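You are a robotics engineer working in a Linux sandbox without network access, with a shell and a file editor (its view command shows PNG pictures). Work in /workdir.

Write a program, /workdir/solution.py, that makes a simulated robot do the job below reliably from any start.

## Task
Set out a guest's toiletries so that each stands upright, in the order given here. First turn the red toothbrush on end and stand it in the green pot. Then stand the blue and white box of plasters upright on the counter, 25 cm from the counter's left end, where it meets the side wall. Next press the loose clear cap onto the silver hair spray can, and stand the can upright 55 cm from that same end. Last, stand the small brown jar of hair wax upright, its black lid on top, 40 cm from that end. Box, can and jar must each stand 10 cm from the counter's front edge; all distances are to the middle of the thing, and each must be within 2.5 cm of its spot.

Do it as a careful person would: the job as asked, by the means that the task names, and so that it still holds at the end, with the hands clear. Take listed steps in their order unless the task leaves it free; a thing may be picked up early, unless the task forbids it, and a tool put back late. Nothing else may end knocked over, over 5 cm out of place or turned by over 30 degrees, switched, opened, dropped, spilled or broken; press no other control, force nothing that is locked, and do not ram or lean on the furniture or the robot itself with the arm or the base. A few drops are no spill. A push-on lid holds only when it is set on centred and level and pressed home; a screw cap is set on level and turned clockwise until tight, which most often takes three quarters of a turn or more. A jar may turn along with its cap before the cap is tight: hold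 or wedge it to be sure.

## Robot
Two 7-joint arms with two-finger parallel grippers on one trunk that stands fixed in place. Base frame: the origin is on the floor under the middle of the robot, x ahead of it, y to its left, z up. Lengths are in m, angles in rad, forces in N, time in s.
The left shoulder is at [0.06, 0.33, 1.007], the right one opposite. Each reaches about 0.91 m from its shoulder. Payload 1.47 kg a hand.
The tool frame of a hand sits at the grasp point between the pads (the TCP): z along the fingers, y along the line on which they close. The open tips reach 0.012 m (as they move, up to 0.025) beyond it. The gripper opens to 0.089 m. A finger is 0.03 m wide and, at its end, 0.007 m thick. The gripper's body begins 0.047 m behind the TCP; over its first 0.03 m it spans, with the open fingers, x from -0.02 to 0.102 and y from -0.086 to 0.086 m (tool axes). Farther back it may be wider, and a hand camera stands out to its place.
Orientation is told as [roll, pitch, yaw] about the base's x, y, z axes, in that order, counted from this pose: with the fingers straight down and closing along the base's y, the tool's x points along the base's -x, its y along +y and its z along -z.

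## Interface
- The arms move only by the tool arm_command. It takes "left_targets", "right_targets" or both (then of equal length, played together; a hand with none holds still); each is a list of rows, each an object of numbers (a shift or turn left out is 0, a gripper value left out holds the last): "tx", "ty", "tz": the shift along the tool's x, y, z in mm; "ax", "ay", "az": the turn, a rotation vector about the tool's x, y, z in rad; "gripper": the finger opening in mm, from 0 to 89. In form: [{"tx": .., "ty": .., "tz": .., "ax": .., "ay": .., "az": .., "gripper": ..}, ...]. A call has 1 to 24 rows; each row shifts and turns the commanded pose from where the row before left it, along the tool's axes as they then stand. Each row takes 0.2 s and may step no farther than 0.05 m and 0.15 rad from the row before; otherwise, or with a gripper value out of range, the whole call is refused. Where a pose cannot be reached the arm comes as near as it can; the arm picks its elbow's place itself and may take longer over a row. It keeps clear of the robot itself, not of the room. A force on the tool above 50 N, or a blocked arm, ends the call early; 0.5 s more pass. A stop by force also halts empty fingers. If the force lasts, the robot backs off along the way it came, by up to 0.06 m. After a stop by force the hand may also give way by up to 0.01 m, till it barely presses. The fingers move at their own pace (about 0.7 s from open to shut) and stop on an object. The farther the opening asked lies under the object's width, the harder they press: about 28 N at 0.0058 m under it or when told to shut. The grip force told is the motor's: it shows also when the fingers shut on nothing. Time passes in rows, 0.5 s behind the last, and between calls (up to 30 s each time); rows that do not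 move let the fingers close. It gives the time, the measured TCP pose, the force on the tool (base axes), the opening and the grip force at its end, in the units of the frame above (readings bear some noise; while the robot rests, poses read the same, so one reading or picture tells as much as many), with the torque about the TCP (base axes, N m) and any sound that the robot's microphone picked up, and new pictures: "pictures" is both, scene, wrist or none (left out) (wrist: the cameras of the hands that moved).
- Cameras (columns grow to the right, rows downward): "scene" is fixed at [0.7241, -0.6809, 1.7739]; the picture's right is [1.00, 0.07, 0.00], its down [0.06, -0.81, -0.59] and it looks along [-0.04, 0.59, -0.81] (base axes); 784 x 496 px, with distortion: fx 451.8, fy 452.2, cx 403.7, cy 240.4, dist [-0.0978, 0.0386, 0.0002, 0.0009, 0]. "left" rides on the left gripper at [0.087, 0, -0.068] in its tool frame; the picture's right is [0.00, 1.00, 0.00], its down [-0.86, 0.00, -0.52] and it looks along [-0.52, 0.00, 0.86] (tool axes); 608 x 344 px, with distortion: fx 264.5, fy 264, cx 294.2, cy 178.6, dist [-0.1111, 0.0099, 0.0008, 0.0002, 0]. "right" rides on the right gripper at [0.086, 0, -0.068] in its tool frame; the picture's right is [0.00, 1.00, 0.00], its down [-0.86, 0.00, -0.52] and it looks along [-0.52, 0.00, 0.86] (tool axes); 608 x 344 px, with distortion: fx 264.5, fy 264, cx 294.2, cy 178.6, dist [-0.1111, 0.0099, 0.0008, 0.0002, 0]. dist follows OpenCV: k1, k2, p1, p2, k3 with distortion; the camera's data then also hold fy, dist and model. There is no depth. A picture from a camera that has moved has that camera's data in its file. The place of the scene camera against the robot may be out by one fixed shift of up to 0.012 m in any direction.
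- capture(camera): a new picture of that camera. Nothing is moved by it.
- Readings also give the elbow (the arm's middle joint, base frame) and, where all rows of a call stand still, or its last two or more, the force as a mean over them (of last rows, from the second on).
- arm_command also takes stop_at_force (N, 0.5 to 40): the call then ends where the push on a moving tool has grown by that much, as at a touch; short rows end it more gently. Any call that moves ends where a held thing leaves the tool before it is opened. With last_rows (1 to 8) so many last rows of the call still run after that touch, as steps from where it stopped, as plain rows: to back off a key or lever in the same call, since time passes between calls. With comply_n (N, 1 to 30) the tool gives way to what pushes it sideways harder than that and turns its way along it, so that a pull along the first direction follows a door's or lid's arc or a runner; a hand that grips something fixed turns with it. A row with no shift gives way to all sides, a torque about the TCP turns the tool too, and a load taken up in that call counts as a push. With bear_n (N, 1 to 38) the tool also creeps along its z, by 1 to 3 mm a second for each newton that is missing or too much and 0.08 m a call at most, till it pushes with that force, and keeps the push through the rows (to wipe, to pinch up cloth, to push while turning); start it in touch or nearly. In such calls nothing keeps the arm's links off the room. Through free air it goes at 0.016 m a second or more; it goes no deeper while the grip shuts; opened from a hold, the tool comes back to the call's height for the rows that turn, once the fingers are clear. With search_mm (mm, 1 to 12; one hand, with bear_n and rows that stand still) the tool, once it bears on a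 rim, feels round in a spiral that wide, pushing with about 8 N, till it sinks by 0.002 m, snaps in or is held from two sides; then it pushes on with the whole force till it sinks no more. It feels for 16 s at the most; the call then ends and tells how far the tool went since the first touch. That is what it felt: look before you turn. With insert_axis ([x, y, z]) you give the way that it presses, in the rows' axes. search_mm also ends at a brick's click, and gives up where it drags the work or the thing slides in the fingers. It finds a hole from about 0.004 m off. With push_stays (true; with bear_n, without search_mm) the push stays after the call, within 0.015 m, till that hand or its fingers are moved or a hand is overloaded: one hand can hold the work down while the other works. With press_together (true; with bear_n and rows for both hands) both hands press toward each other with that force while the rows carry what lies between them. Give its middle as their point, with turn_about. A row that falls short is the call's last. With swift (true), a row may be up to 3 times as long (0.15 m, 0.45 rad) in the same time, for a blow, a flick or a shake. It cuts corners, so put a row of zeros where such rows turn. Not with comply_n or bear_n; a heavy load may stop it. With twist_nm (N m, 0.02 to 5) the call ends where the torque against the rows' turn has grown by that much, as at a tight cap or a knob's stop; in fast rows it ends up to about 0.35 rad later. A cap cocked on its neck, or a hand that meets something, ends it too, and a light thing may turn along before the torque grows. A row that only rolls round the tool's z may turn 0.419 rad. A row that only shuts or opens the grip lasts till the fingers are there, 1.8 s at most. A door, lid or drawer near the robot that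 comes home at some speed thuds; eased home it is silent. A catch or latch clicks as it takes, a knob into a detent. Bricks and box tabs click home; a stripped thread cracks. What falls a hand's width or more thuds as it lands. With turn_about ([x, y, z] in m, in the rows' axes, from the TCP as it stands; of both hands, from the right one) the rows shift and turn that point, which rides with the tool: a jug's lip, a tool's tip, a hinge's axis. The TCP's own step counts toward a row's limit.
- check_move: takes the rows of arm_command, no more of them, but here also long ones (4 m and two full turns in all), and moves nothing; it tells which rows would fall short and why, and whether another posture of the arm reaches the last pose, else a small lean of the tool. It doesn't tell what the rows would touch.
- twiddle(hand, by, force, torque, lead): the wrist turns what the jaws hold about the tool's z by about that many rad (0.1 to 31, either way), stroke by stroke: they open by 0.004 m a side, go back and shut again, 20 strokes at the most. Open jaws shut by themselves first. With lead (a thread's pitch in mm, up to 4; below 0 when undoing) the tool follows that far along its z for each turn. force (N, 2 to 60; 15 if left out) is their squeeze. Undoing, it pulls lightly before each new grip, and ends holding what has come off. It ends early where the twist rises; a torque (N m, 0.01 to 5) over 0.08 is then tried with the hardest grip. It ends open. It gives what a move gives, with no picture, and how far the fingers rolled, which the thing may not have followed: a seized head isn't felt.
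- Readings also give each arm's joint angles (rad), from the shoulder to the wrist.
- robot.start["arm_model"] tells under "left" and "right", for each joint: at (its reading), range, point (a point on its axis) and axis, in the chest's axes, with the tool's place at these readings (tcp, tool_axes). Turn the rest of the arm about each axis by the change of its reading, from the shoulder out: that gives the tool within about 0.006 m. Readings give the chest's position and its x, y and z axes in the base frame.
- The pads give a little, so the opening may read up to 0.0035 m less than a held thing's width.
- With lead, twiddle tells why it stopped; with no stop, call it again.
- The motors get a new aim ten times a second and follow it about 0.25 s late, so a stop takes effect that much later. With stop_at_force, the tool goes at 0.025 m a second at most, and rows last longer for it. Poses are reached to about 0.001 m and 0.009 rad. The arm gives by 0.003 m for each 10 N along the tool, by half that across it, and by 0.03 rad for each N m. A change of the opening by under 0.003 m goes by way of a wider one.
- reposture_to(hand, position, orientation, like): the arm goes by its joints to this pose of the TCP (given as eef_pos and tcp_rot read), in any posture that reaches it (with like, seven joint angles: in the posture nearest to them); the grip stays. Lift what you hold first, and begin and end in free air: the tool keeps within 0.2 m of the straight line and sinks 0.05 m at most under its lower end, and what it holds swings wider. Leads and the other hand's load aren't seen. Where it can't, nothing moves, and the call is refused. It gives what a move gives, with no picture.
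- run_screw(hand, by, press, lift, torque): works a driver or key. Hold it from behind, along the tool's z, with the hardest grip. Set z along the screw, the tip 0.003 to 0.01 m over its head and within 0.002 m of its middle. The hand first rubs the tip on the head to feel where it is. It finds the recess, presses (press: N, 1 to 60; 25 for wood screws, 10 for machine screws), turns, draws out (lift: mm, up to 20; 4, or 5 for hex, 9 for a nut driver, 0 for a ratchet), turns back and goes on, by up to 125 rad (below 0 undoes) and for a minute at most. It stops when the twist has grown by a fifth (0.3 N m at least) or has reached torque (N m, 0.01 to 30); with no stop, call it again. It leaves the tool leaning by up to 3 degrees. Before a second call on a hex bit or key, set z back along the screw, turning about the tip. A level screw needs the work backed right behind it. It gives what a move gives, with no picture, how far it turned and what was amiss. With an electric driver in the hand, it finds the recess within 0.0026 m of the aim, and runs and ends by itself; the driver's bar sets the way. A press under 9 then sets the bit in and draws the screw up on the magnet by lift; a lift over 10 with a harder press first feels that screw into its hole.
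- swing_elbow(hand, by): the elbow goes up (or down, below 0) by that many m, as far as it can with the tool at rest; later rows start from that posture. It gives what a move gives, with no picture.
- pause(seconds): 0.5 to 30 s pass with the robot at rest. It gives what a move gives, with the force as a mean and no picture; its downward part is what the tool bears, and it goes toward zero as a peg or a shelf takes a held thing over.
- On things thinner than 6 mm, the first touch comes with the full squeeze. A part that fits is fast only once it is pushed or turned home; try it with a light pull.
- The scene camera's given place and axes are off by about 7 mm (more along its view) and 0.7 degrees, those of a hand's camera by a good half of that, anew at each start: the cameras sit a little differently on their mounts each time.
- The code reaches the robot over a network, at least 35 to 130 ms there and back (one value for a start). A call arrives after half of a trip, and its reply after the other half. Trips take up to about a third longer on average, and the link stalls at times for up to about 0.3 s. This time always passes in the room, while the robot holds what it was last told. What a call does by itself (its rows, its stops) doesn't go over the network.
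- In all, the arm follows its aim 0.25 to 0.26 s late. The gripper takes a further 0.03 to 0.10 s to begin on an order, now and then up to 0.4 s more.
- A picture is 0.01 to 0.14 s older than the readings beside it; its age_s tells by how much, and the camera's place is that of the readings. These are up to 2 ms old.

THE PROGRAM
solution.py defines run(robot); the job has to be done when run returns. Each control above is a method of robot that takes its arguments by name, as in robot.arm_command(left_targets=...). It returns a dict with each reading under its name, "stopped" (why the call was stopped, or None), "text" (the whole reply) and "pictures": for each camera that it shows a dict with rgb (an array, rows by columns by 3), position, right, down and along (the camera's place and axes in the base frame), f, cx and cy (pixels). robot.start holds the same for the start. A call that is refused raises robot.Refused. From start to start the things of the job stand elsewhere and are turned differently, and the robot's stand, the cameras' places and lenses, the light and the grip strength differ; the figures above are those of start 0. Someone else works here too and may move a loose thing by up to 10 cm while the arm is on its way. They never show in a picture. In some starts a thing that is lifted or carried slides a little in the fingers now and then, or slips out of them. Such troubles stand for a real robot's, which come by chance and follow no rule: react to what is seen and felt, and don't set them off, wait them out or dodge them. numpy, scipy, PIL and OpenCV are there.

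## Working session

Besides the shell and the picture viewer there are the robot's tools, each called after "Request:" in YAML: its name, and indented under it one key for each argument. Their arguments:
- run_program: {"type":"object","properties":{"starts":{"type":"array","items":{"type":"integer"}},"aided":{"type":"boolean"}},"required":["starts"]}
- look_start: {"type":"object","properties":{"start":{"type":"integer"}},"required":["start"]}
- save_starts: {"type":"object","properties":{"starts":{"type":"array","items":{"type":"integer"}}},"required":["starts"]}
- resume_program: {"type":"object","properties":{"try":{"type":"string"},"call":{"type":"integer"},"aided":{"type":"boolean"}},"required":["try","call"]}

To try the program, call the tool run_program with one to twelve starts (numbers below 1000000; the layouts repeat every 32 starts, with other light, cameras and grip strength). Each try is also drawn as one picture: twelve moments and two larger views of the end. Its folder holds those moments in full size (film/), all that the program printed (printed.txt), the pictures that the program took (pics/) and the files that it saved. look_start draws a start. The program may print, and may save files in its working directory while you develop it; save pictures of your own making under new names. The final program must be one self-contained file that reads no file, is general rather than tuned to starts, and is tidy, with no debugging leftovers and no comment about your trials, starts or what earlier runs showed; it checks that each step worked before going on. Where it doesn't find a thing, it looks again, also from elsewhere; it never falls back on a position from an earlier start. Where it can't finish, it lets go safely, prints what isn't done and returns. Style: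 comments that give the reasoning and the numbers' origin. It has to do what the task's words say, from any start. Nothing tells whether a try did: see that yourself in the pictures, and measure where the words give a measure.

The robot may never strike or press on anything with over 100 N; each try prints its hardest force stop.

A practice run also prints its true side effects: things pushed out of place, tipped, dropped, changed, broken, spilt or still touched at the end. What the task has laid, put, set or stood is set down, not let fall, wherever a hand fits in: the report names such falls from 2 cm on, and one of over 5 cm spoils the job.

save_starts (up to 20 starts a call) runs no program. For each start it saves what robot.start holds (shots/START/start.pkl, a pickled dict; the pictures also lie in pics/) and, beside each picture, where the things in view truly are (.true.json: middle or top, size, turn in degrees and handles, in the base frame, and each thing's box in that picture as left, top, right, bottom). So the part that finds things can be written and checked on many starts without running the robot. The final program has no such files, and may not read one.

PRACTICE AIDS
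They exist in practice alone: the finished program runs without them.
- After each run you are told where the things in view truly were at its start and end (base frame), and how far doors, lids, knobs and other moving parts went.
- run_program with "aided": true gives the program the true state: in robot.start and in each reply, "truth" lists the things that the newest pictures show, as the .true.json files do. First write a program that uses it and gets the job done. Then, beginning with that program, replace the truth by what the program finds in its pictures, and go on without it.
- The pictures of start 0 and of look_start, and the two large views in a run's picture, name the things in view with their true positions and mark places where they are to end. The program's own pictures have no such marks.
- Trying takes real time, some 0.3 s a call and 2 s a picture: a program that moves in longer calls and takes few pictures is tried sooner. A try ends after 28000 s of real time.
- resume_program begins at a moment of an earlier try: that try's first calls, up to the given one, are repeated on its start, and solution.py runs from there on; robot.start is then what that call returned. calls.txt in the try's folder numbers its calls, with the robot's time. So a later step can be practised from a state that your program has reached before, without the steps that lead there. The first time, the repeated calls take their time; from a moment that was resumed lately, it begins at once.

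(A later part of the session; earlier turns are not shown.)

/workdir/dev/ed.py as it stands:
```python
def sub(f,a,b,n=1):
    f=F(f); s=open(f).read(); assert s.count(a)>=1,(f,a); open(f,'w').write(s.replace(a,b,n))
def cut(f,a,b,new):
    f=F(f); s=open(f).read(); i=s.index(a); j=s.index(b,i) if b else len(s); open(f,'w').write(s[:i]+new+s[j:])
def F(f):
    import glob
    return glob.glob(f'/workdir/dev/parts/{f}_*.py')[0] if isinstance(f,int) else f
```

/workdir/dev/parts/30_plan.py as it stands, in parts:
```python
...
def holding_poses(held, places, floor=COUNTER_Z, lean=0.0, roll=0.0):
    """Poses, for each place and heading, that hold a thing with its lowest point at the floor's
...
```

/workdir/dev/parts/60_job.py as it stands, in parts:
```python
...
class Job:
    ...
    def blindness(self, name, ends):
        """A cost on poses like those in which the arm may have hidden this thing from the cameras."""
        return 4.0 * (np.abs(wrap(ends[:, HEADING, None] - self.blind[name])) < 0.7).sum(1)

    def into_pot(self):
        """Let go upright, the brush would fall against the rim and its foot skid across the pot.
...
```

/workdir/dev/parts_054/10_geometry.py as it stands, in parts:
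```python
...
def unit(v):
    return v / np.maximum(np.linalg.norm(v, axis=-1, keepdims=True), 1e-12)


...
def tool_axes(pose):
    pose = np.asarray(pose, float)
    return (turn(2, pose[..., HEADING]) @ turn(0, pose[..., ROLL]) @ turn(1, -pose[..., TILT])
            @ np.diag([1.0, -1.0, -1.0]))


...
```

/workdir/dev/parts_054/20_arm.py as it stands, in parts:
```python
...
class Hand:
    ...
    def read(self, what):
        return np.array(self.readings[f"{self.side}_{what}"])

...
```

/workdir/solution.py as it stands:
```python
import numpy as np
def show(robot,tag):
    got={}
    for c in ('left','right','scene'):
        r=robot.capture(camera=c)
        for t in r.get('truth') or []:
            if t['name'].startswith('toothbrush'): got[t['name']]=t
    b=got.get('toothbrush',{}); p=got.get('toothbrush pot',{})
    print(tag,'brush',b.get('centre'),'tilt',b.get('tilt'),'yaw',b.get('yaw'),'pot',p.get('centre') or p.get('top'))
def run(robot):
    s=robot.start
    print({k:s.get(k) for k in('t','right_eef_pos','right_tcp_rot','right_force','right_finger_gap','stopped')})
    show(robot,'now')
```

```bash
cd /workdir/dev; ls; cat build.sh; ./build.sh; wc -l ../solution.py; diff ../solution.py final_v5.py && echo same_as_v5; diff -r parts parts_054
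```

```text
build.sh
chan.py
data.py
dry.py
dry_move.py
ed.py
final_v1.py
final_v2.py
final_v3.py
final_v4.py
final_v5.py
geo.py
hook_arm.py
hook_blind.py
hook_cap.py
hook_drop.py
hook_rel.py
hook_side.py
hook_tow.py
kin_test.py
lg.sh
lib0.py
lib1.py
lib2.py
lv.py
m1.png
m2.png
m3.png
mkset.py
mont.py
mounts.npy
old_job_aided.py
ovl.py
ovl2.py
ovl3.py
ovl4.py
parts
parts_014
parts_016
parts_019
parts_021
parts_033
parts_036
parts_040
parts_043
parts_049
parts_054
probe.py
rp.py
set.pkl
spy.py
summ.py
surveys.pkl
sv.py
t1.py
t123.py
t123b.py
t16.py
t8.py
t8b.py
t_arm.py
t_askew.py
t_b.py
t_bias.py
t_c2.py
t_cal.py
t_capfit.py
t_capfit2.py
t_col.py
t_counter.py
t_counter0.py
t_find.py
t_hand.py
t_joint.py
t_lie.py
t_lie2.py
t_lie3.py
t_prof.py
t_rival.py
t_sag.py
t_sag2.py
t_show.py
t_w2.py
t_watch.py
t_way.py
tc.py
tc2.py
tc3.py
vis.py
#!/bin/bash
# usage: build.sh [dev]
cd /workdir/dev
python - "$@" <<'PY'
import glob,sys
src='\n\n\n'.join(open(f).read().strip('\n') for f in sorted(glob.glob('parts/[1-6]*.py')))+'\n'
if len(sys.argv)>1: src+=open('spy.py').read()+''.join(open(f).read() for f in sys.argv[2:])
compile(src,'solution.py','exec'); open('/workdir/solution.py','w').write(src); print(len(src.splitlines()),'lines')
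PY
1934 lines
1934 ../solution.py
same_as_v5
diff -r parts/30_plan.py parts_054/30_plan.py
246c246
< def holding_poses(held, places, floor=COUNTER_Z, lean=0.0, roll=0.0):
---
> def holding_poses(held, places, floor=COUNTER_Z, lean=0.0):
248c248
<     height and its middle over the place: upright, or after a further tilt by lean and a roll."""
---
>     height and its middle over the place: upright, or after a further tilt by lean."""
251c251
<     poses[:, HEADING], poses[:, ROLL] = HEADINGS, roll
---
>     poses[:, HEADING] = HEADINGS
diff -r parts/60_job.py parts_054/60_job.py
81c81
<         So it is set in leaning by 0.15 rad toward one finger, which eases it onto the rim as it opens."""
---
>         So it is set in leaning by 0.12 rad and off centre, which brings it within 2 mm of the rim."""
83,89c83,92
<             ends = np.vstack([holding_poses(held, self.things["pot"].centre[:2], COUNTER_Z + POT_FLOOR, roll=roll)
<                               for roll in (-0.15, 0.15)])
<             # At 29 mm from the pot's middle the shaft would push the rim and tip the light pot, so it
<             # keeps 5 mm off. It runs 4 mm behind the brush's middle, on the side that lay on the counter.
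<             axes = tool_axes(ends)[:, :2]
<             ends[:, :2] += 0.024 * unit(axes @ held.up) - 0.004 * axes[..., 2]
<             return ends, self.blindness("pot", ends)
---
>             ends = []
>             for lean in (-0.12, 0.12):
>                 leaning = holding_poses(held, self.things["pot"].centre[:2], COUNTER_Z + POT_FLOOR, lean)
>                 # The shaft stands 17 mm off the pot's middle and passes the rim 11 mm farther out.
>                 # It runs 4 mm behind the brush's middle, on the side that lay on the counter.
>                 axes = tool_axes(leaning)[:, :2]
>                 leaning[:, :2] += 0.028 * unit(axes @ held.up) - 0.004 * axes[..., 2]
>                 ends.append(leaning)
>             ends = np.vstack(ends)
>             return ends, np.abs(ends[:, TILT]) + self.blindness("pot", ends)
341c344,349
<         self.set_down(hand, self.carry(hand, goal), goal)
---
>         end = self.carry(hand, goal)
>         # The foot goes in at the pot's middle, which best allows for an unseen turn in the fingers.
>         # The slanting way down is aimed at 30 mm under the pot's floor, and so 4 mm farther out.
>         outward = np.pad(unit((tool_axes(end) @ hand.held.up)[:2]), (0, 4))
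>         self.go(hand, [hand.pose - 0.017 * outward], 0.004)
>         self.set_down(hand, end + 0.004 * outward, goal)
```

```bash
cd /workdir/dev; sed -n 55,110p parts_054/60_job.py; echo ......; sed -n 320,380p parts_054/60_job.py; echo ......; sed -n 235,275p parts_054/30_plan.py
```

```text
        places = self.world.counter.place(from_edge[beside_sink], from_wall[beside_sink])
        taken = [thing.centre[:2] for other, thing in self.things.items() if other != name]
        taken += [self.spot(other) for other in FROM_WALL]
        wanted = [0.16 if "brush" in (name, other) else 0.11 for other in self.things if other != name]
        wanted += [0.11] * len(FROM_WALL) + [0.2] * len(away)
        lack = np.clip(wanted - np.linalg.norm(places[:, None] - [*taken, *away], axis=2), 0, None)
        if near is None:
            near = self.holder(name).pose[:2] if self.holder(name) else self.things[name].centre[:2]
        cost = 5 * np.linalg.norm(places - near, axis=1) + 60 * lack.max(1)
        best = np.argsort(cost)[:8]
        leans = (0, *LYING, np.pi) if any_way_up else (0,)
        # The brush cannot stand, and no hand turns a thing over in one go.
        if name == "brush" or self.upside_down(name):
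            leans = LYING

        def poses(held):
            ends = np.vstack([holding_poses(held, places[best], lean=lean) for lean in leans])
            return ends, np.repeat(np.add.outer(np.abs(leans), cost[best]), len(HEADINGS)) + np.abs(ends[:, TILT])
        return Goal(places[best[0]], poses)

    def blindness(self, name, ends):
        """A cost on poses like those in which the arm may have hidden this thing from the cameras."""
        return 4.0 * (np.abs(wrap(ends[:, HEADING, None] - self.blind[name])) < 0.7).sum(1)

    def into_pot(self):
        """Let go upright, the brush would fall against the rim and its foot skid across the pot.
        So it is set in leaning by 0.12 rad and off centre, which brings it within 2 mm of the rim."""
        def poses(held):
            ends = []
            for lean in (-0.12, 0.12):
                leaning = holding_poses(held, self.things["pot"].centre[:2], COUNTER_Z + POT_FLOOR, lean)
                # The shaft stands 17 mm off the pot's middle and passes the rim 11 mm farther out.
                # It runs 4 mm behind the brush's middle, on the side that lay on the counter.
                axes = tool_axes(leaning)[:, :2]
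                leaning[:, :2] += 0.028 * unit(axes @ held.up) - 0.004 * axes[..., 2]
                ends.append(leaning)
            ends = np.vstack(ends)
            return ends, np.abs(ends[:, TILT]) + self.blindness("pot", ends)
        # Its foot passes 25 mm over the rim, which allows for a slide in the fingers.
        return Goal(self.things["pot"].centre[:2], poses, 2 * HALF["pot"][2] - POT_FLOOR + 0.025, ("pot",))

    def onto_can(self):
        def poses(held):
            ends = holding_poses(held, self.things["can"].centre[:2], COUNTER_Z + CAP_SEAT)
            return ends, self.blindness("can", ends)
        return Goal(self.things["can"].centre[:2], poses, 2 * HALF["can"][2] - CAP_SEAT + 0.025, ("can",))

    # --- Taking hold -------------------------------------------------------

    def upside_down(self, name):
        return name in self.things and self.things[name].up[2] < -0.7

    def holder(self, name):
        return next((hand for hand in self.world.hands if hand.held and hand.held.name == name), None)

    def plan_pick(self, hand, name, goal, without):
......
            # The last chance to see that it was moved meanwhile.
            centre = self.things[name].centre
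            self.world.track(self.world.view(self.world.other(hand)), name)
            touched &= name not in self.world.missing and np.linalg.norm(self.things[name].centre - centre) < 0.015
        if not touched or hand.pose[Z] > end[Z] + 0.03:
            hand.move([raised(end, goal.rise)], 0.015)
            raise Trouble(f"the {hand.held.name} did not come down on its place")
        away = withdrawn(hand.pose, hand.held)
        thing = self.let_go(hand)
        self.go(hand, [away], 0.02)
        return thing

    def put(self, name, goal):
        """Move a thing to a goal on the counter, and see that it rests there."""
        hand = self.holder(name) or self.pick(name, goal)
        thing = self.set_down(hand, self.carry(hand, goal), goal)
        self.things[name] = settled(thing)
        self.world.look(hand, name)

    # --- The steps ---------------------------------------------------------

    def pot_brush(self):
        goal = self.into_pot()
        hand = self.holder("brush") or self.pick("brush", goal)
        end = self.carry(hand, goal)
        # The foot goes in at the pot's middle, which best allows for an unseen turn in the fingers.
        # The slanting way down is aimed at 30 mm under the pot's floor, and so 4 mm farther out.
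        outward = np.pad(unit((tool_axes(end) @ hand.held.up)[:2]), (0, 4))
        self.go(hand, [hand.pose - 0.017 * outward], 0.004)
        self.set_down(hand, end + 0.004 * outward, goal)
        self.see_into_pot(hand)

    def see_into_pot(self, hand):
        """The red handle in the pot shows only from above, and from some places the head hides it."""
        world = self.world
        world.stand_by(world.other(hand))
        for aside in (0, 0.08, -0.08):
            pot = self.things["pot"].centre
            world.overhead(hand, pot[Y] + aside, world.counter.measure(pot)[0])
            view = world.view(hand)
            world.track(view, "pot")
            world.find([view], ["brush"])
            if world.potted:
                return

    def stand(self, name):
        for other in [other for other in ("can", "capped can", "cap", "jar", "box") if other in self.things]:
            balls = self.things[other].balls()
            room = (standing(name, self.spot(name)).distance(balls[:, :3].T) - balls[:, 3]).min()
            if other != name and not self.holder(name) and room < -0.004:
                self.put(other, self.aside(other))
        self.put(name, self.aside(name) if self.upside_down(name) else self.onto_spot(name))

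    def cap_can(self):
        for name in ("can", "cap", "capped can"):
            if name in self.things and not self.things[name].upright:
                return self.put(name, self.aside(name))
        if "capped can" in self.things:
            # The cap has come down on the can, or the can has fallen, so it may be loose.
            return self.press_home(self.pick("capped can", self.onto_spot("capped can")))
        goal = self.onto_can()
......
            index.append(np.c_[np.arange(len(goals)), np.full(len(goals), 6 * abs(aside) + 6 * extra)])
    routes, (index, detour) = np.concatenate(routes), np.concatenate(index).T
    index = index.astype(int)
    tails = np.stack([ends, withdrawn(ends, held)], 1)[index]
    ranked = rank_routes(scene, hand, joints, routes, cost[index] + detour, gap, held, tails)
    if not ranked:
        return None
    total, i, _ = ranked[0]
    return total, routes[i], ends[index[i]]


def holding_poses(held, places, floor=COUNTER_Z, lean=0.0):
    """Poses, for each place and heading, that hold a thing with its lowest point at the floor's
    height and its middle over the place: upright, or after a further tilt by lean."""
    # At tilt t the vertical is (sin t, 0, -cos t) in the tool frame.
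    poses = np.zeros((len(HEADINGS), 6))
    poses[:, HEADING] = HEADINGS
    poses[:, TILT] = wrap(np.arctan2(held.up[0], -held.up[2]) + lean)
    axes = tool_axes(poses)
    poses[:, :3] = (floor + held.moved(0, axes[0]).depth()) * UP - axes @ held.centre
    return (poses + np.pad(np.atleast_2d(places), ((0, 0), (0, 4)))[:, None]).reshape(-1, 6)


@dataclass
class Grasp:
    pose: np.ndarray
    width: float      # of the thing between the pads
    held: Thing       # the thing in the tool frame once the fingers are shut
    cost: float

    @property
    def opening(self):
        """15 mm of play on each side, but less for the thin brush: the hand is slimmer then."""
        return min(self.width + min(0.03, 1.7 * self.width), OPEN)


def grasps_of(thing, into):
    """Ways to take hold of a thing, standing or lying, to bring it into another or onto the counter."""
    found = []

    def add(point, heading, tilt, width, cost, roll=0.0, gripped=thing):
```

```bash
cd /workdir/dev; cp -r parts parts_065; rm -r parts; cp -r parts_054 parts; cat ed.py; python - <<'E'
from ed import *
cut(60,'    def into_pot(self):','        # Its foot passes 25 mm','''    def into_pot(self):
        """Let go upright, the brush would fall against the rim and its foot skid across the pot.
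        So it is set in leaning by 0.12 rad and off centre, which brings it within 5 mm of the rim."""
        def poses(held):
            ends, costs = [], []
            for lean in (-0.12, 0.12):
                leaning = holding_poses(held, self.things["pot"].centre[:2], COUNTER_Z + POT_FLOOR, lean)
                axes = tool_axes(leaning)[:, :2]
                outward = unit(axes @ held.up)
                # The shaft runs 4 mm behind the brush's middle, on the side that lay on the counter.
                # Leaning on that side it meets the rim sooner, and the bristles' weight holds it less.
                on_back = np.sum(outward * axes[..., 2], axis=1) > 0
                leaning[:, :2] += np.where(on_back, 0.024, 0.029)[:, None] * outward
                ends.append(leaning)
                costs.append(np.where(on_back, 0.0, 0.5))
            ends = np.vstack(ends)
            return ends, np.concatenate(costs) + np.abs(ends[:, TILT]) + self.blindness("pot", ends)
''')
E
sed -n 76,100p parts/60_job.py; grep -n "def unit" -A4 parts/*.py
```

```text
def sub(f,a,b,n=1):
    f=F(f); s=open(f).read(); assert s.count(a)>=1,(f,a); open(f,'w').write(s.replace(a,b,n))
def cut(f,a,b,new):
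    f=F(f); s=open(f).read(); i=s.index(a); j=s.index(b,i) if b else len(s); open(f,'w').write(s[:i]+new+s[j:])
def F(f):
    import glob
    return glob.glob(f'/workdir/dev/parts/{f}_*.py')[0] if isinstance(f,int) else f
        """A cost on poses like those in which the arm may have hidden this thing from the cameras."""
        return 4.0 * (np.abs(wrap(ends[:, HEADING, None] - self.blind[name])) < 0.7).sum(1)

    def into_pot(self):
        """Let go upright, the brush would fall against the rim and its foot skid across the pot.
        So it is set in leaning by 0.12 rad and off centre, which brings it within 5 mm of the rim."""
        def poses(held):
            ends, costs = [], []
            for lean in (-0.12, 0.12):
                leaning = holding_poses(held, self.things["pot"].centre[:2], COUNTER_Z + POT_FLOOR, lean)
                axes = tool_axes(leaning)[:, :2]
                outward = unit(axes @ held.up)
                # The shaft runs 4 mm behind the brush's middle, on the side that lay on the counter.
                # Leaning on that side it meets the rim sooner, and the bristles' weight holds it less.
                on_back = np.sum(outward * axes[..., 2], axis=1) > 0
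                leaning[:, :2] += np.where(on_back, 0.024, 0.029)[:, None] * outward
                ends.append(leaning)
                costs.append(np.where(on_back, 0.0, 0.5))
            ends = np.vstack(ends)
            return ends, np.concatenate(costs) + np.abs(ends[:, TILT]) + self.blindness("pot", ends)
        # Its foot passes 25 mm over the rim, which allows for a slide in the fingers.
        return Goal(self.things["pot"].centre[:2], poses, 2 * HALF["pot"][2] - POT_FLOOR + 0.025, ("pot",))

    def onto_can(self):
        def poses(held):
parts/10_geometry.py:36:def unit(v):
parts/10_geometry.py-37-    return v / np.maximum(np.linalg.norm(v, axis=-1, keepdims=True), 1e-12)
parts/10_geometry.py-38-
parts/10_geometry.py-39-
parts/10_geometry.py-40-def wrap(angle):
```

```bash
cd /workdir/dev; python - <<'E'
from ed import *
cut(60,'                # The shaft runs 4 mm behind','            ends = np.vstack(ends)\n            return ends, np.concatenate(costs)','''                away = np.sum(outward * axes[..., 2], axis=1) > 0
                # The shaft runs 4 mm behind the brush's middle as seen from the hand, and a push on the rim
                # would tip the light pot. A lean away from the hand is best: the brush then drops clear of it.
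                leaning[:, :2] += np.where(away, 0.024, 0.029)[:, None] * outward
                ends.append(leaning)
                costs.append(np.where(away, 0.0, 0.5))
''')
sub(60,'''                on_back = np.sum(outward * axes[..., 2], axis=1) > 0
''','') if 'on_back' in open(F(60)).read() else None
E
sed -n 79,98p parts/60_job.py; ./build.sh; awk 'length>120' ../solution.py | wc -l; python -m pyflakes ../solution.py 2>/dev/null; cp ../solution.py final_v6.py
```

```text
    def into_pot(self):
        """Let go upright, the brush would fall against the rim and its foot skid across the pot.
        So it is set in leaning by 0.12 rad and off centre, which brings it within 5 mm of the rim."""
        def poses(held):
            ends, costs = [], []
            for lean in (-0.12, 0.12):
                leaning = holding_poses(held, self.things["pot"].centre[:2], COUNTER_Z + POT_FLOOR, lean)
                axes = tool_axes(leaning)[:, :2]
                outward = unit(axes @ held.up)
                away = np.sum(outward * axes[..., 2], axis=1) > 0
                # The shaft runs 4 mm behind the brush's middle as seen from the hand, and a push on the rim
                # would tip the light pot. A lean away from the hand is best: the brush then drops clear of it.
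                leaning[:, :2] += np.where(away, 0.024, 0.029)[:, None] * outward
                ends.append(leaning)
                costs.append(np.where(away, 0.0, 0.5))
            ends = np.vstack(ends)
            return ends, np.concatenate(costs) + np.abs(ends[:, TILT]) + self.blindness("pot", ends)
        # Its foot passes 25 mm over the rim, which allows for a slide in the fingers.
        return Goal(self.things["pot"].centre[:2], poses, 2 * HALF["pot"][2] - POT_FLOOR + 0.025, ("pot",))

1945 lines
0
```

Request:
run_program:
  starts: [3068,3069,3070,3071,3072,3073,3074,3075,3076,3077,3078,3079]

```text
start 3068: the program ran to its end; ended at 246 s after 127 calls; force stops 0; side effects: none; picture: runs/066_start3068/film.png
truly, at the start (base frame, m): toothbrush middle [0.53, -0.158, 0.824], turned 3.0 degrees; toothbrush pot top [0.665, -0.321, 0.823], turned 174.0 degrees; box of plasters middle [0.525, 0.144, 0.868], turned -40.0 degrees; short counter top [0.815, 0.17, 0.816], turned -90.0 degrees; hair spray can middle [0.5, -0.088, 0.91], turned 143.0 degrees; hair wax tin middle [0.63, 0.08, 0.85], turned -90.0 degrees; spray button middle [0.5, -0.088, 1.013], slid to -0.0 (shut 0.0, open 0.003); wax tin lid middle [0.63, 0.08, 0.88], turned -90.0 degrees; hair spray cap middle [0.63, 0.18, 0.846], turned -90.0 degrees
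truly, at the end (base frame, m): toothbrush middle [0.682, -0.302, 0.917], turned 43.0 degrees; toothbrush pot top [0.664, -0.321, 0.822], turned 174.0 degrees; box of plasters middle [0.527, 0.232, 0.868], turned -30.0 degrees; short counter top [0.815, 0.17, 0.816], turned -90.0 degrees; hair spray can middle [0.53, -0.07, 0.91], turned 143.0 degrees; hair wax tin middle [0.53, 0.078, 0.85], turned -60.0 degrees; spray button middle [0.53, -0.07, 1.013], slid to -0.0 (shut 0.0, open 0.003); hair spray cap middle [0.53, -0.07, 0.997], turned -150.0 degrees; wax tin lid middle [0.53, 0.078, 0.88], turned -60.0 degrees; nail brush middle [0.78, 0.08, 0.833], turned -5.0 degrees; sponge middle [0.78, -0.03, 0.832]
truly, parts that move: spray button slides from 0 (shut) to 3 (open) mm: -0 at the start, -0 to -0 on the way, -0 at the end; top towel drawer slides from 0 (shut) to 400 (open) mm: 0 at the start, 0 to 0 on the way, 0 at the end; left cupboard door turns from 0 (shut) to 95 (open) degrees: 0 at the start, 0 to 0 on the way, 0 at the end; soap pump slides from 0 (shut) to 15 (open) mm: -0 at the start, -0 to -0 on the way, -0 at the end; drain stopper slides from 0 (shut) to 11 (open) mm: -0 at the start, -0 to -0 on the way, -0 at the end; second towel drawer slides from 0 (shut) to 400 (open) mm: 0 at the start, 0 to 0 on the way, 0 at the end
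Done: the toothbrush stands in the pot, and box, capped can and jar stand on their spots.

start 3069: the program ran to its end; ended at 248 s after 124 calls; force stops 0; side effects: none; picture: runs/066_start3069/film.png
truly, at the start (base frame, m): toothbrush middle [0.497, -0.31, 0.824], turned 165.0 degrees; toothbrush pot top [0.597, -0.094, 0.822], turned 39.0 degrees; box of plasters middle [0.559, 0.492, 0.868], turned -40.0 degrees; short counter top [0.765, 0.22, 0.816], turned -90.0 degrees; hair spray can middle [0.565, 0.056, 0.91], turned 154.0 degrees; hair wax tin middle [0.58, 0.13, 0.85], turned -90.0 degrees; spray button middle [0.565, 0.056, 1.013], slid to -0.0 (shut 0.0, open 0.003); wax tin lid middle [0.58, 0.13, 0.88], turned -90.0 degrees; hair spray cap middle [0.58, 0.23, 0.846], turned -90.0 degrees; toothbrush pot middle [0.597, -0.094, 0.866], turned 39.0 degrees
truly, at the end (base frame, m): toothbrush middle [0.591, -0.069, 0.916], turned 109.0 degrees; toothbrush pot top [0.597, -0.094, 0.822], turned 39.0 degrees; box of plasters middle [0.484, 0.286, 0.868], turned -90.0 degrees; short counter top [0.765, 0.22, 0.816], turned -90.0 degrees; hair spray can middle [0.484, -0.016, 0.91], turned 154.0 degrees; hair wax tin middle [0.484, 0.135, 0.85], turned -90.0 degrees; spray button middle [0.484, -0.016, 1.013], slid to -0.0 (shut 0.0, open 0.003); hair spray cap middle [0.484, -0.016, 0.997], turned -164.0 degrees; wax tin lid middle [0.484, 0.135, 0.88], turned -90.0 degrees; toothbrush pot middle [0.597, -0.094, 0.866], turned 39.0 degrees; nail brush middle [0.73, 0.13, 0.833], turned -5.0 degrees; sponge middle [0.73, 0.02, 0.832]
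truly, parts that move: spray button slides from 0 (shut) to 3 (open) mm: -0 at the start, -0 to -0 on the way, -0 at the end; left cupboard door turns from 0 (shut) to 95 (open) degrees: 0 at the start, 0 to 0 on the way, 0 at the end; soap pump slides from 0 (shut) to 15 (open) mm: -0 at the start, -0 to -0 on the way, -0 at the end; top towel drawer slides from 0 (shut) to 400 (open) mm: 0 at the start, 0 to 0 on the way, 0 at the end; second towel drawer slides from 0 (shut) to 400 (open) mm: 0 at the start, 0 to 0 on the way, 0 at the end
Done: the toothbrush stands in the pot, and box, capped can and jar stand on their spots.

start 3070: the program ran to its end; ended at 254 s after 137 calls; force stops 0; side effects: none; picture: runs/066_start3070/film.png
truly, at the start (base frame, m): toothbrush middle [0.444, -0.19, 0.824], turned -94.0 degrees; toothbrush pot top [0.447, -0.392, 0.822], turned -121.0 degrees; box of plasters middle [0.492, 0.326, 0.868], turned -40.0 degrees; short counter top [0.715, 0.22, 0.816], turned -90.0 degrees; hair spray can middle [0.503, -0.062, 0.91], turned 87.0 degrees; hair wax tin middle [0.53, 0.13, 0.85], turned -90.0 degrees; spray button middle [0.503, -0.062, 1.013], slid to -0.0 (shut 0.0, open 0.003); wax tin lid middle [0.53, 0.13, 0.88], turned -90.0 degrees; hair spray cap middle [0.53, 0.23, 0.846], turned -90.0 degrees; toothbrush pot middle [0.447, -0.392, 0.866], turned -121.0 degrees
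truly, at the end (base frame, m): toothbrush middle [0.43, -0.412, 0.917], turned -130.0 degrees; toothbrush pot top [0.447, -0.392, 0.822], turned -121.0 degrees; box of plasters middle [0.427, 0.285, 0.868], turned -90.0 degrees; short counter top [0.715, 0.22, 0.816], turned -90.0 degrees; hair spray can middle [0.428, -0.018, 0.91], turned 88.0 degrees; hair wax tin middle [0.428, 0.134, 0.85], turned -90.0 degrees; spray button middle [0.428, -0.018, 1.013], slid to -0.0 (shut 0.0, open 0.003); hair spray cap middle [0.428, -0.018, 0.997], turned -179.0 degrees; wax tin lid middle [0.428, 0.134, 0.88], turned -90.0 degrees; toothbrush pot middle [0.447, -0.392, 0.866], turned -121.0 degrees; nail brush middle [0.68, 0.13, 0.833], turned -5.0 degrees; sponge middle [0.68, 0.02, 0.832]
truly, parts that move: spray button slides from 0 (shut) to 3 (open) mm: -0 at the start, -0 to -0 on the way, -0 at the end; left cupboard door turns from 0 (shut) to 95 (open) degrees: 0 at the start, 0 to 0 on the way, 0 at the end; drain stopper slides from 0 (shut) to 11 (open) mm: -0 at the start, -0 to -0 on the way, -0 at the end; top towel drawer slides from 0 (shut) to 400 (open) mm: 0 at the start, 0 to 0 on the way, 0 at the end; second towel drawer slides from 0 (shut) to 400 (open) mm: 0 at the start, 0 to 0 on the way, 0 at the end; soap pump slides from 0 (shut) to 15 (open) mm: -0 at the start, -0 to -0 on the way, -0 at the end
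Starting anew, as the brush has moved.
Done: the toothbrush stands in the pot, and box, capped can and jar stand on their spots.

start 3071: the program ran to its end; ended at 241 s after 125 calls; force stops 0; side effects: none; picture: runs/066_start3071/film.png
truly, at the start (base frame, m): toothbrush middle [0.401, -0.127, 0.824], turned 95.0 degrees; toothbrush pot top [0.541, -0.156, 0.822], turned -124.0 degrees; box of plasters middle [0.582, 0.486, 0.868], turned -40.0 degrees; short counter top [0.765, 0.27, 0.816], turned -90.0 degrees; hair spray can middle [0.535, 0.011, 0.91], turned -137.0 degrees; hair wax tin middle [0.58, 0.18, 0.85], turned -90.0 degrees; spray button middle [0.535, 0.011, 1.013], slid to -0.0 (shut 0.0, open 0.003); wax tin lid middle [0.58, 0.18, 0.88], turned -90.0 degrees; toothbrush pot middle [0.541, -0.156, 0.866], turned -124.0 degrees; hair spray cap middle [0.58, 0.28, 0.846], turned -90.0 degrees
truly, at the end (base frame, m): toothbrush middle [0.549, -0.132, 0.917], turned 76.0 degrees; toothbrush pot top [0.541, -0.156, 0.822], turned -124.0 degrees; box of plasters middle [0.484, 0.326, 0.868], turned -90.0 degrees; short counter top [0.765, 0.27, 0.816], turned -90.0 degrees; hair spray can middle [0.484, 0.027, 0.91], turned -107.0 degrees; hair wax tin middle [0.484, 0.178, 0.85], turned -105.0 degrees; spray button middle [0.484, 0.027, 1.013], slid to -0.0 (shut 0.0, open 0.003); hair spray cap middle [0.484, 0.027, 0.997], turned -149.0 degrees; wax tin lid middle [0.484, 0.178, 0.88], turned -105.0 degrees; nail brush middle [0.73, 0.18, 0.833], turned -5.0 degrees; sponge middle [0.73, 0.07, 0.832]
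truly, parts that move: spray button slides from 0 (shut) to 3 (open) mm: -0 at the start, -0 to -0 on the way, -0 at the end; left cupboard door turns from 0 (shut) to 95 (open) degrees: 0 at the start, 0 to 0 on the way, 0 at the end; soap pump slides from 0 (shut) to 15 (open) mm: -0 at the start, -0 to -0 on the way, -0 at the end; top towel drawer slides from 0 (shut) to 400 (open) mm: 0 at the start, 0 to 0 on the way, 0 at the end; second towel drawer slides from 0 (shut) to 400 (open) mm: 0 at the start, 0 to 0 on the way, 0 at the end
Done: the toothbrush stands in the pot, and box, capped can and jar stand on their spots.

start 3072: the program ran to its end; ended at 293 s after 141 calls; force stops 0; side effects: none; picture: runs/066_start3072/film.png
truly, at the start (base frame, m): toothbrush middle [0.555, -0.188, 0.824], turned -165.0 degrees; toothbrush pot top [0.521, -0.435, 0.822], turned 84.0 degrees; box of plasters middle [0.568, 0.338, 0.868], turned -40.0 degrees; short counter top [0.815, 0.17, 0.816], turned -90.0 degrees; hair spray can middle [0.645, -0.111, 0.91], turned -167.0 degrees; hair wax tin middle [0.63, 0.08, 0.85], turned -90.0 degrees; spray button middle [0.645, -0.111, 1.013], slid to -0.0 (shut 0.0, open 0.003); wax tin lid middle [0.63, 0.08, 0.88], turned -90.0 degrees; hair spray cap middle [0.63, 0.18, 0.846], turned -90.0 degrees
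truly, at the end (base frame, m): toothbrush middle [0.513, -0.41, 0.916], turned 111.0 degrees; toothbrush pot top [0.521, -0.435, 0.822], turned 84.0 degrees; box of plasters middle [0.532, 0.232, 0.868], turned -76.0 degrees; short counter top [0.815, 0.17, 0.816], turned -90.0 degrees; hair spray can middle [0.531, -0.067, 0.91], turned -152.0 degrees; hair wax tin middle [0.53, 0.085, 0.85], turned -90.0 degrees; spray button middle [0.531, -0.067, 1.013], slid to -0.0 (shut 0.0, open 0.003); hair spray cap middle [0.531, -0.067, 0.997], turned -135.0 degrees; wax tin lid middle [0.53, 0.085, 0.88], turned -90.0 degrees; toothbrush pot middle [0.521, -0.435, 0.866], turned 84.0 degrees; nail brush middle [0.78, 0.08, 0.833], turned -5.0 degrees; sponge middle [0.78, -0.03, 0.832]
truly, parts that move: spray button slides from 0 (shut) to 3 (open) mm: -0 at the start, -0 to -0 on the way, -0 at the end; left cupboard door turns from 0 (shut) to 95 (open) degrees: 0 at the start, 0 to 0 on the way, 0 at the end; top towel drawer slides from 0 (shut) to 400 (open) mm: 0 at the start, 0 to 0 on the way, 0 at the end; second towel drawer slides from 0 (shut) to 400 (open) mm: 0 at the start, 0 to 0 on the way, 0 at the end; soap pump slides from 0 (shut) to 15 (open) mm: -0 at the start, -0 to -0 on the way, -0 at the end
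Starting anew, as the brush has moved.
Starting anew, as the brush has moved.
Done: the toothbrush stands in the pot, and box, capped can and jar stand on their spots.

start 3073: the program ran to its end; ended at 256 s after 129 calls; force stops 0; side effects: none; picture: runs/066_start3073/film.png
truly, at the start (base frame, m): toothbrush middle [0.47, -0.477, 0.824], turned 96.0 degrees; toothbrush pot top [0.525, -0.303, 0.822], turned 18.0 degrees; box of plasters middle [0.409, 0.427, 0.868], turned -40.0 degrees; short counter top [0.765, 0.17, 0.816], turned -90.0 degrees; hair spray can middle [0.552, -0.012, 0.91], turned -64.0 degrees; hair wax tin middle [0.58, 0.08, 0.85], turned -90.0 degrees; spray button middle [0.552, -0.012, 1.013], slid to -0.0 (shut 0.0, open 0.003); wax tin lid middle [0.58, 0.08, 0.88], turned -90.0 degrees; toothbrush pot middle [0.525, -0.303, 0.866], turned 18.0 degrees; hair spray cap middle [0.58, 0.18, 0.846], turned -90.0 degrees
truly, at the end (base frame, m): toothbrush middle [0.547, -0.29, 0.916], turned 39.0 degrees; toothbrush pot top [0.525, -0.303, 0.822], turned 18.0 degrees; box of plasters middle [0.482, 0.23, 0.868], turned -135.0 degrees; short counter top [0.765, 0.17, 0.816], turned -90.0 degrees; hair spray can middle [0.483, -0.07, 0.91], turned -64.0 degrees; hair wax tin middle [0.481, 0.082, 0.85], turned -75.0 degrees; spray button middle [0.483, -0.07, 1.013], slid to -0.0 (shut 0.0, open 0.003); hair spray cap middle [0.483, -0.07, 0.997], turned -180.0 degrees; wax tin lid middle [0.481, 0.082, 0.88], turned -75.0 degrees; toothbrush pot middle [0.525, -0.303, 0.866], turned 18.0 degrees; nail brush middle [0.73, 0.08, 0.833], turned -5.0 degrees; sponge middle [0.73, -0.03, 0.832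]
truly, parts that move: spray button slides from 0 (shut) to 3 (open) mm: -0 at the start, -0 to -0 on the way, -0 at the end; left cupboard door turns from 0 (shut) to 95 (open) degrees: 0 at the start, 0 to 0 on the way, 0 at the end; top towel drawer slides from 0 (shut) to 400 (open) mm: 0 at the start, 0 to 0 on the way, 0 at the end; second towel drawer slides from 0 (shut) to 400 (open) mm: 0 at the start, 0 to 0 on the way, 0 at the end
Done: the toothbrush stands in the pot, and box, capped can and jar stand on their spots.

start 3074: the program ran to its end; ended at 260 s after 129 calls; force stops 0; side effects: none; picture: runs/066_start3074/film.png
truly, at the start (base frame, m): toothbrush middle [0.51, -0.4, 0.824], turned -159.0 degrees; toothbrush pot top [0.508, -0.21, 0.822], turned 59.0 degrees; box of plasters middle [0.524, 0.403, 0.868], turned -40.0 degrees; short counter top [0.765, 0.22, 0.816], turned -90.0 degrees; hair spray can middle [0.396, 0.011, 0.91], turned 91.0 degrees; hair wax tin middle [0.58, 0.13, 0.85], turned -90.0 degrees; spray button middle [0.396, 0.011, 1.013], slid to -0.0 (shut 0.0, open 0.003); toothbrush pot middle [0.508, -0.21, 0.866], turned 59.0 degrees; wax tin lid middle [0.58, 0.13, 0.88], turned -90.0 degrees; hair spray cap middle [0.58, 0.23, 0.846], turned -90.0 degrees
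truly, at the end (base frame, m): toothbrush middle [0.515, -0.185, 0.917], turned 78.0 degrees; toothbrush pot top [0.508, -0.21, 0.822], turned 59.0 degrees; box of plasters middle [0.483, 0.283, 0.868], turned -89.0 degrees; short counter top [0.765, 0.22, 0.816], turned -90.0 degrees; hair spray can middle [0.48, -0.02, 0.91], turned 91.0 degrees; hair wax tin middle [0.482, 0.129, 0.85], turned -90.0 degrees; spray button middle [0.48, -0.02, 1.013], slid to -0.0 (shut 0.0, open 0.003); hair spray cap middle [0.48, -0.02, 0.997], turned 18.0 degrees; wax tin lid middle [0.482, 0.129, 0.88], turned -90.0 degrees; nail brush middle [0.73, 0.13, 0.833], turned -5.0 degrees; sponge middle [0.73, 0.02, 0.832]; toothbrush pot middle [0.508, -0.21, 0.866], turned 59.0 degrees
truly, parts that move: spray button slides from 0 (shut) to 3 (open) mm: -0 at the start, -0 to -0 on the way, -0 at the end; left cupboard door turns from 0 (shut) to 95 (open) degrees: 0 at the start, 0 to 0 on the way, 0 at the end; top towel drawer slides from 0 (shut) to 400 (open) mm: 0 at the start, 0 to 0 on the way, 0 at the end; second towel drawer slides from 0 (shut) to 400 (open) mm: 0 at the start, 0 to 0 on the way, 0 at the end
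Done: the toothbrush stands in the pot, and box, capped can and jar stand on their spots.

start 3075: the program ran to its end; ended at 260 s after 129 calls; force stops 0; side effects: none; picture: runs/066_start3075/film.png
truly, at the start (base frame, m): toothbrush middle [0.521, -0.362, 0.824], turned -90.0 degrees; toothbrush pot top [0.432, -0.2, 0.822], turned 109.0 degrees; box of plasters middle [0.561, 0.476, 0.868], turned -40.0 degrees; short counter top [0.765, 0.22, 0.816], turned -90.0 degrees; hair spray can middle [0.503, 0.109, 0.91], turned 73.0 degrees; hair wax tin middle [0.58, 0.13, 0.85], turned -90.0 degrees; spray button middle [0.503, 0.109, 1.013], slid to -0.0 (shut 0.0, open 0.003); toothbrush pot middle [0.432, -0.2, 0.866], turned 109.0 degrees; wax tin lid middle [0.58, 0.13, 0.88], turned -90.0 degrees; hair spray cap middle [0.58, 0.23, 0.846], turned -90.0 degrees
truly, at the end (base frame, m): toothbrush middle [0.446, -0.222, 0.917], turned -58.0 degrees; toothbrush pot top [0.432, -0.2, 0.822], turned 109.0 degrees; box of plasters middle [0.484, 0.284, 0.868], turned 90.0 degrees; short counter top [0.765, 0.22, 0.816], turned -90.0 degrees; hair spray can middle [0.484, -0.016, 0.91], turned 73.0 degrees; hair wax tin middle [0.483, 0.133, 0.85], turned -90.0 degrees; spray button middle [0.484, -0.016, 1.013], slid to -0.0 (shut 0.0, open 0.003); hair spray cap middle [0.484, -0.016, 0.997], turned -90.0 degrees; wax tin lid middle [0.483, 0.133, 0.88], turned -90.0 degrees; nail brush middle [0.73, 0.13, 0.833], turned -5.0 degrees; toothbrush pot middle [0.432, -0.2, 0.866], turned 109.0 degrees; sponge middle [0.73, 0.02, 0.832]
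truly, parts that move: spray button slides from 0 (shut) to 3 (open) mm: -0 at the start, -0 to -0 on the way, -0 at the end; drain stopper slides from 0 (shut) to 11 (open) mm: -0 at the start, -0 to -0 on the way, -0 at the end; left cupboard door turns from 0 (shut) to 95 (open) degrees: 0 at the start, 0 to 0 on the way, 0 at the end; top towel drawer slides from 0 (shut) to 400 (open) mm: 0 at the start, 0 to 0 on the way, 0 at the end; second towel drawer slides from 0 (shut) to 400 (open) mm: 0 at the start, 0 to 0 on the way, 0 at the end
Done: the toothbrush stands in the pot, and box, capped can and jar stand on their spots.

start 3076: the program ran to its end; ended at 239 s after 126 calls; force stops 0; side effects: none; picture: runs/066_start3076/film.png
truly, at the start (base frame, m): toothbrush middle [0.574, -0.319, 0.824], turned 39.0 degrees; toothbrush pot top [0.535, -0.159, 0.822], turned 32.0 degrees; box of plasters middle [0.411, 0.365, 0.868], turned -40.0 degrees; short counter top [0.765, 0.27, 0.816], turned -90.0 degrees; hair spray can middle [0.493, 0.071, 0.91], turned -133.0 degrees; hair wax tin middle [0.58, 0.18, 0.85], turned -90.0 degrees; spray button middle [0.493, 0.071, 1.013], slid to -0.0 (shut 0.0, open 0.003); toothbrush pot middle [0.535, -0.159, 0.866], turned 32.0 degrees; wax tin lid middle [0.58, 0.18, 0.88], turned -90.0 degrees; hair spray cap middle [0.58, 0.28, 0.846], turned -90.0 degrees
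truly, at the end (base frame, m): toothbrush middle [0.54, -0.134, 0.917], turned 74.0 degrees; toothbrush pot top [0.535, -0.159, 0.822], turned 32.0 degrees; box of plasters middle [0.478, 0.336, 0.868], turned -90.0 degrees; short counter top [0.765, 0.27, 0.816], turned -90.0 degrees; hair spray can middle [0.481, 0.032, 0.91], turned -13.0 degrees; hair wax tin middle [0.48, 0.184, 0.85], turned -90.0 degrees; spray button middle [0.481, 0.032, 1.013], slid to -0.0 (shut 0.0, open 0.003); hair spray cap middle [0.481, 0.032, 0.997], turned 139.0 degrees; wax tin lid middle [0.48, 0.184, 0.88], turned -90.0 degrees; nail brush middle [0.73, 0.18, 0.833], turned -5.0 degrees; sponge middle [0.73, 0.07, 0.832]
truly, parts that move: spray button slides from 0 (shut) to 3 (open) mm: -0 at the start, -0 to -0 on the way, -0 at the end; soap pump slides from 0 (shut) to 15 (open) mm: -0 at the start, -0 to -0 on the way, -0 at the end; drain stopper slides from 0 (shut) to 11 (open) mm: -0 at the start, -0 to -0 on the way, -0 at the end; top towel drawer slides from 0 (shut) to 400 (open) mm: 0 at the start, 0 to 0 on the way, 0 at the end; second towel drawer slides from 0 (shut) to 400 (open) mm: 0 at the start, 0 to 0 on the way, 0 at the end
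Done: the toothbrush stands in the pot, and box, capped can and jar stand on their spots.

start 3077: the program ran to its end; ended at 259 s after 129 calls; force stops 0; side effects: none; picture: runs/066_start3077/film.png
truly, at the start (base frame, m): toothbrush middle [0.473, -0.275, 0.824], turned 163.0 degrees; toothbrush pot top [0.44, -0.084, 0.822], turned -156.0 degrees; box of plasters middle [0.528, 0.422, 0.868], turned -40.0 degrees; short counter top [0.765, 0.27, 0.816], turned -90.0 degrees; hair spray can middle [0.426, 0.073, 0.91], turned -43.0 degrees; hair wax tin middle [0.58, 0.18, 0.85], turned -90.0 degrees; spray button middle [0.426, 0.073, 1.013], slid to -0.0 (shut 0.0, open 0.003); toothbrush pot middle [0.44, -0.084, 0.866], turned -156.0 degrees; wax tin lid middle [0.58, 0.18, 0.88], turned -90.0 degrees; hair spray cap middle [0.58, 0.28, 0.846], turned -90.0 degrees
truly, at the end (base frame, m): toothbrush middle [0.434, -0.059, 0.916], turned 107.0 degrees; toothbrush pot top [0.44, -0.084, 0.822], turned -156.0 degrees; box of plasters middle [0.479, 0.336, 0.868], turned -90.0 degrees; short counter top [0.765, 0.27, 0.816], turned -90.0 degrees; hair spray can middle [0.481, 0.03, 0.91], turned -43.0 degrees; hair wax tin middle [0.479, 0.18, 0.85], turned -90.0 degrees; spray button middle [0.481, 0.03, 1.013], slid to -0.0 (shut 0.0, open 0.003); hair spray cap middle [0.481, 0.03, 0.997], turned 15.0 degrees; wax tin lid middle [0.479, 0.18, 0.88], turned -90.0 degrees; toothbrush pot middle [0.44, -0.084, 0.866], turned -156.0 degrees; nail brush middle [0.73, 0.18, 0.833], turned -5.0 degrees; sponge middle [0.73, 0.07, 0.832]
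truly, parts that move: spray button slides from 0 (shut) to 3 (open) mm: -0 at the start, -0 to -0 on the way, -0 at the end; left cupboard door turns from 0 (shut) to 95 (open) degrees: 0 at the start, 0 to 0 on the way, 0 at the end; top towel drawer slides from 0 (shut) to 400 (open) mm: 0 at the start, 0 to 0 on the way, 0 at the end; second towel drawer slides from 0 (shut) to 400 (open) mm: 0 at the start, 0 to 0 on the way, 0 at the end
Done: the toothbrush stands in the pot, and box, capped can and jar stand on their spots.

start 3078: the program ran to its end; ended at 232 s after 124 calls; force stops 0; side effects: none; picture: runs/066_start3078/film.png
truly, at the start (base frame, m): toothbrush middle [0.386, -0.061, 0.824], turned 63.0 degrees; toothbrush pot top [0.525, -0.042, 0.822], turned 68.0 degrees; box of plasters middle [0.475, 0.381, 0.868], turned -40.0 degrees; short counter top [0.715, 0.27, 0.816], turned -90.0 degrees; hair spray can middle [0.537, 0.052, 0.91], turned 179.0 degrees; hair wax tin middle [0.53, 0.18, 0.85], turned -90.0 degrees; spray button middle [0.537, 0.052, 1.013], slid to -0.0 (shut 0.0, open 0.003); toothbrush pot middle [0.525, -0.042, 0.866], turned 68.0 degrees; wax tin lid middle [0.53, 0.18, 0.88], turned -90.0 degrees; sponge middle [0.68, 0.07, 0.832]; hair spray cap middle [0.53, 0.28, 0.846], turned -90.0 degrees
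truly, at the end (base frame, m): toothbrush middle [0.524, -0.016, 0.916], turned 93.0 degrees; toothbrush pot top [0.525, -0.042, 0.822], turned 68.0 degrees; box of plasters middle [0.43, 0.337, 0.868], turned -90.0 degrees; short counter top [0.715, 0.27, 0.816], turned -90.0 degrees; hair spray can middle [0.429, 0.034, 0.91], turned 179.0 degrees; hair wax tin middle [0.43, 0.182, 0.85], turned -75.0 degrees; spray button middle [0.429, 0.034, 1.013], slid to -0.0 (shut 0.0, open 0.003); hair spray cap middle [0.429, 0.034, 0.997], turned -103.0 degrees; wax tin lid middle [0.43, 0.182, 0.88], turned -75.0 degrees; toothbrush pot middle [0.525, -0.042, 0.866], turned 68.0 degrees; nail brush middle [0.68, 0.18, 0.833], turned -5.0 degrees; sponge middle [0.68, 0.07, 0.832]
truly, parts that move: spray button slides from 0 (shut) to 3 (open) mm: -0 at the start, -0 to -0 on the way, -0 at the end; top towel drawer slides from 0 (shut) to 400 (open) mm: 0 at the start, 0 to 0 on the way, 0 at the end; left cupboard door turns from 0 (shut) to 95 (open) degrees: 0 at the start, 0 to 0 on the way, 0 at the end; soap pump slides from 0 (shut) to 15 (open) mm: -0 at the start, -0 to -0 on the way, -0 at the end; second towel drawer slides from 0 (shut) to 400 (open) mm: 0 at the start, 0 to 0 on the way, 0 at the end
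Done: the toothbrush stands in the pot, and box, capped can and jar stand on their spots.

start 3079: the program ran to its end; ended at 287 s after 142 calls; force stops 0; side effects: none; picture: runs/066_start3079/film.png
truly, at the start (base frame, m): toothbrush middle [0.518, -0.35, 0.824], turned -113.0 degrees; toothbrush pot top [0.647, -0.33, 0.822], turned -77.0 degrees; box of plasters middle [0.568, 0.36, 0.868], turned -40.0 degrees; short counter top [0.815, 0.17, 0.816], turned -90.0 degrees; hair spray can middle [0.464, -0.047, 0.91], turned 118.0 degrees; hair wax tin middle [0.63, 0.08, 0.85], turned -90.0 degrees; spray button middle [0.464, -0.047, 1.013], slid to -0.0 (shut 0.0, open 0.003); wax tin lid middle [0.63, 0.08, 0.88], turned -90.0 degrees; hair spray cap middle [0.63, 0.18, 0.846], turned -90.0 degrees
truly, at the end (base frame, m): toothbrush middle [0.67, -0.342, 0.916], turned -19.0 degrees; toothbrush pot top [0.647, -0.33, 0.822], turned -77.0 degrees; box of plasters middle [0.534, 0.23, 0.868], turned -61.0 degrees; short counter top [0.815, 0.17, 0.816], turned -90.0 degrees; hair spray can middle [0.53, -0.071, 0.91], turned 118.0 degrees; hair wax tin middle [0.532, 0.08, 0.85], turned -90.0 degrees; spray button middle [0.53, -0.071, 1.013], slid to -0.0 (shut 0.0, open 0.003); hair spray cap middle [0.53, -0.071, 0.997], turned 16.0 degrees; wax tin lid middle [0.532, 0.08, 0.88], turned -90.0 degrees; nail brush middle [0.78, 0.08, 0.833], turned -5.0 degrees; sponge middle [0.78, -0.03, 0.832]
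truly, parts that move: spray button slides from 0 (shut) to 3 (open) mm: -0 at the start, -0 to -0 on the way, -0 at the end; left cupboard door turns from 0 (shut) to 95 (open) degrees: 0 at the start, 0 to 0 on the way, 0 at the end; soap pump slides from 0 (shut) to 15 (open) mm: -0 at the start, -0 to -0 on the way, -0 at the end; top towel drawer slides from 0 (shut) to 400 (open) mm: 0 at the start, 0 to 0 on the way, 0 at the end; second towel drawer slides from 0 (shut) to 400 (open) mm: 0 at the start, 0 to 0 on the way, 0 at the end
Starting anew, as the brush has moved.
Starting anew, as the brush has moved.
Done: the toothbrush stands in the pot, and box, capped can and jar stand on their spots.
```

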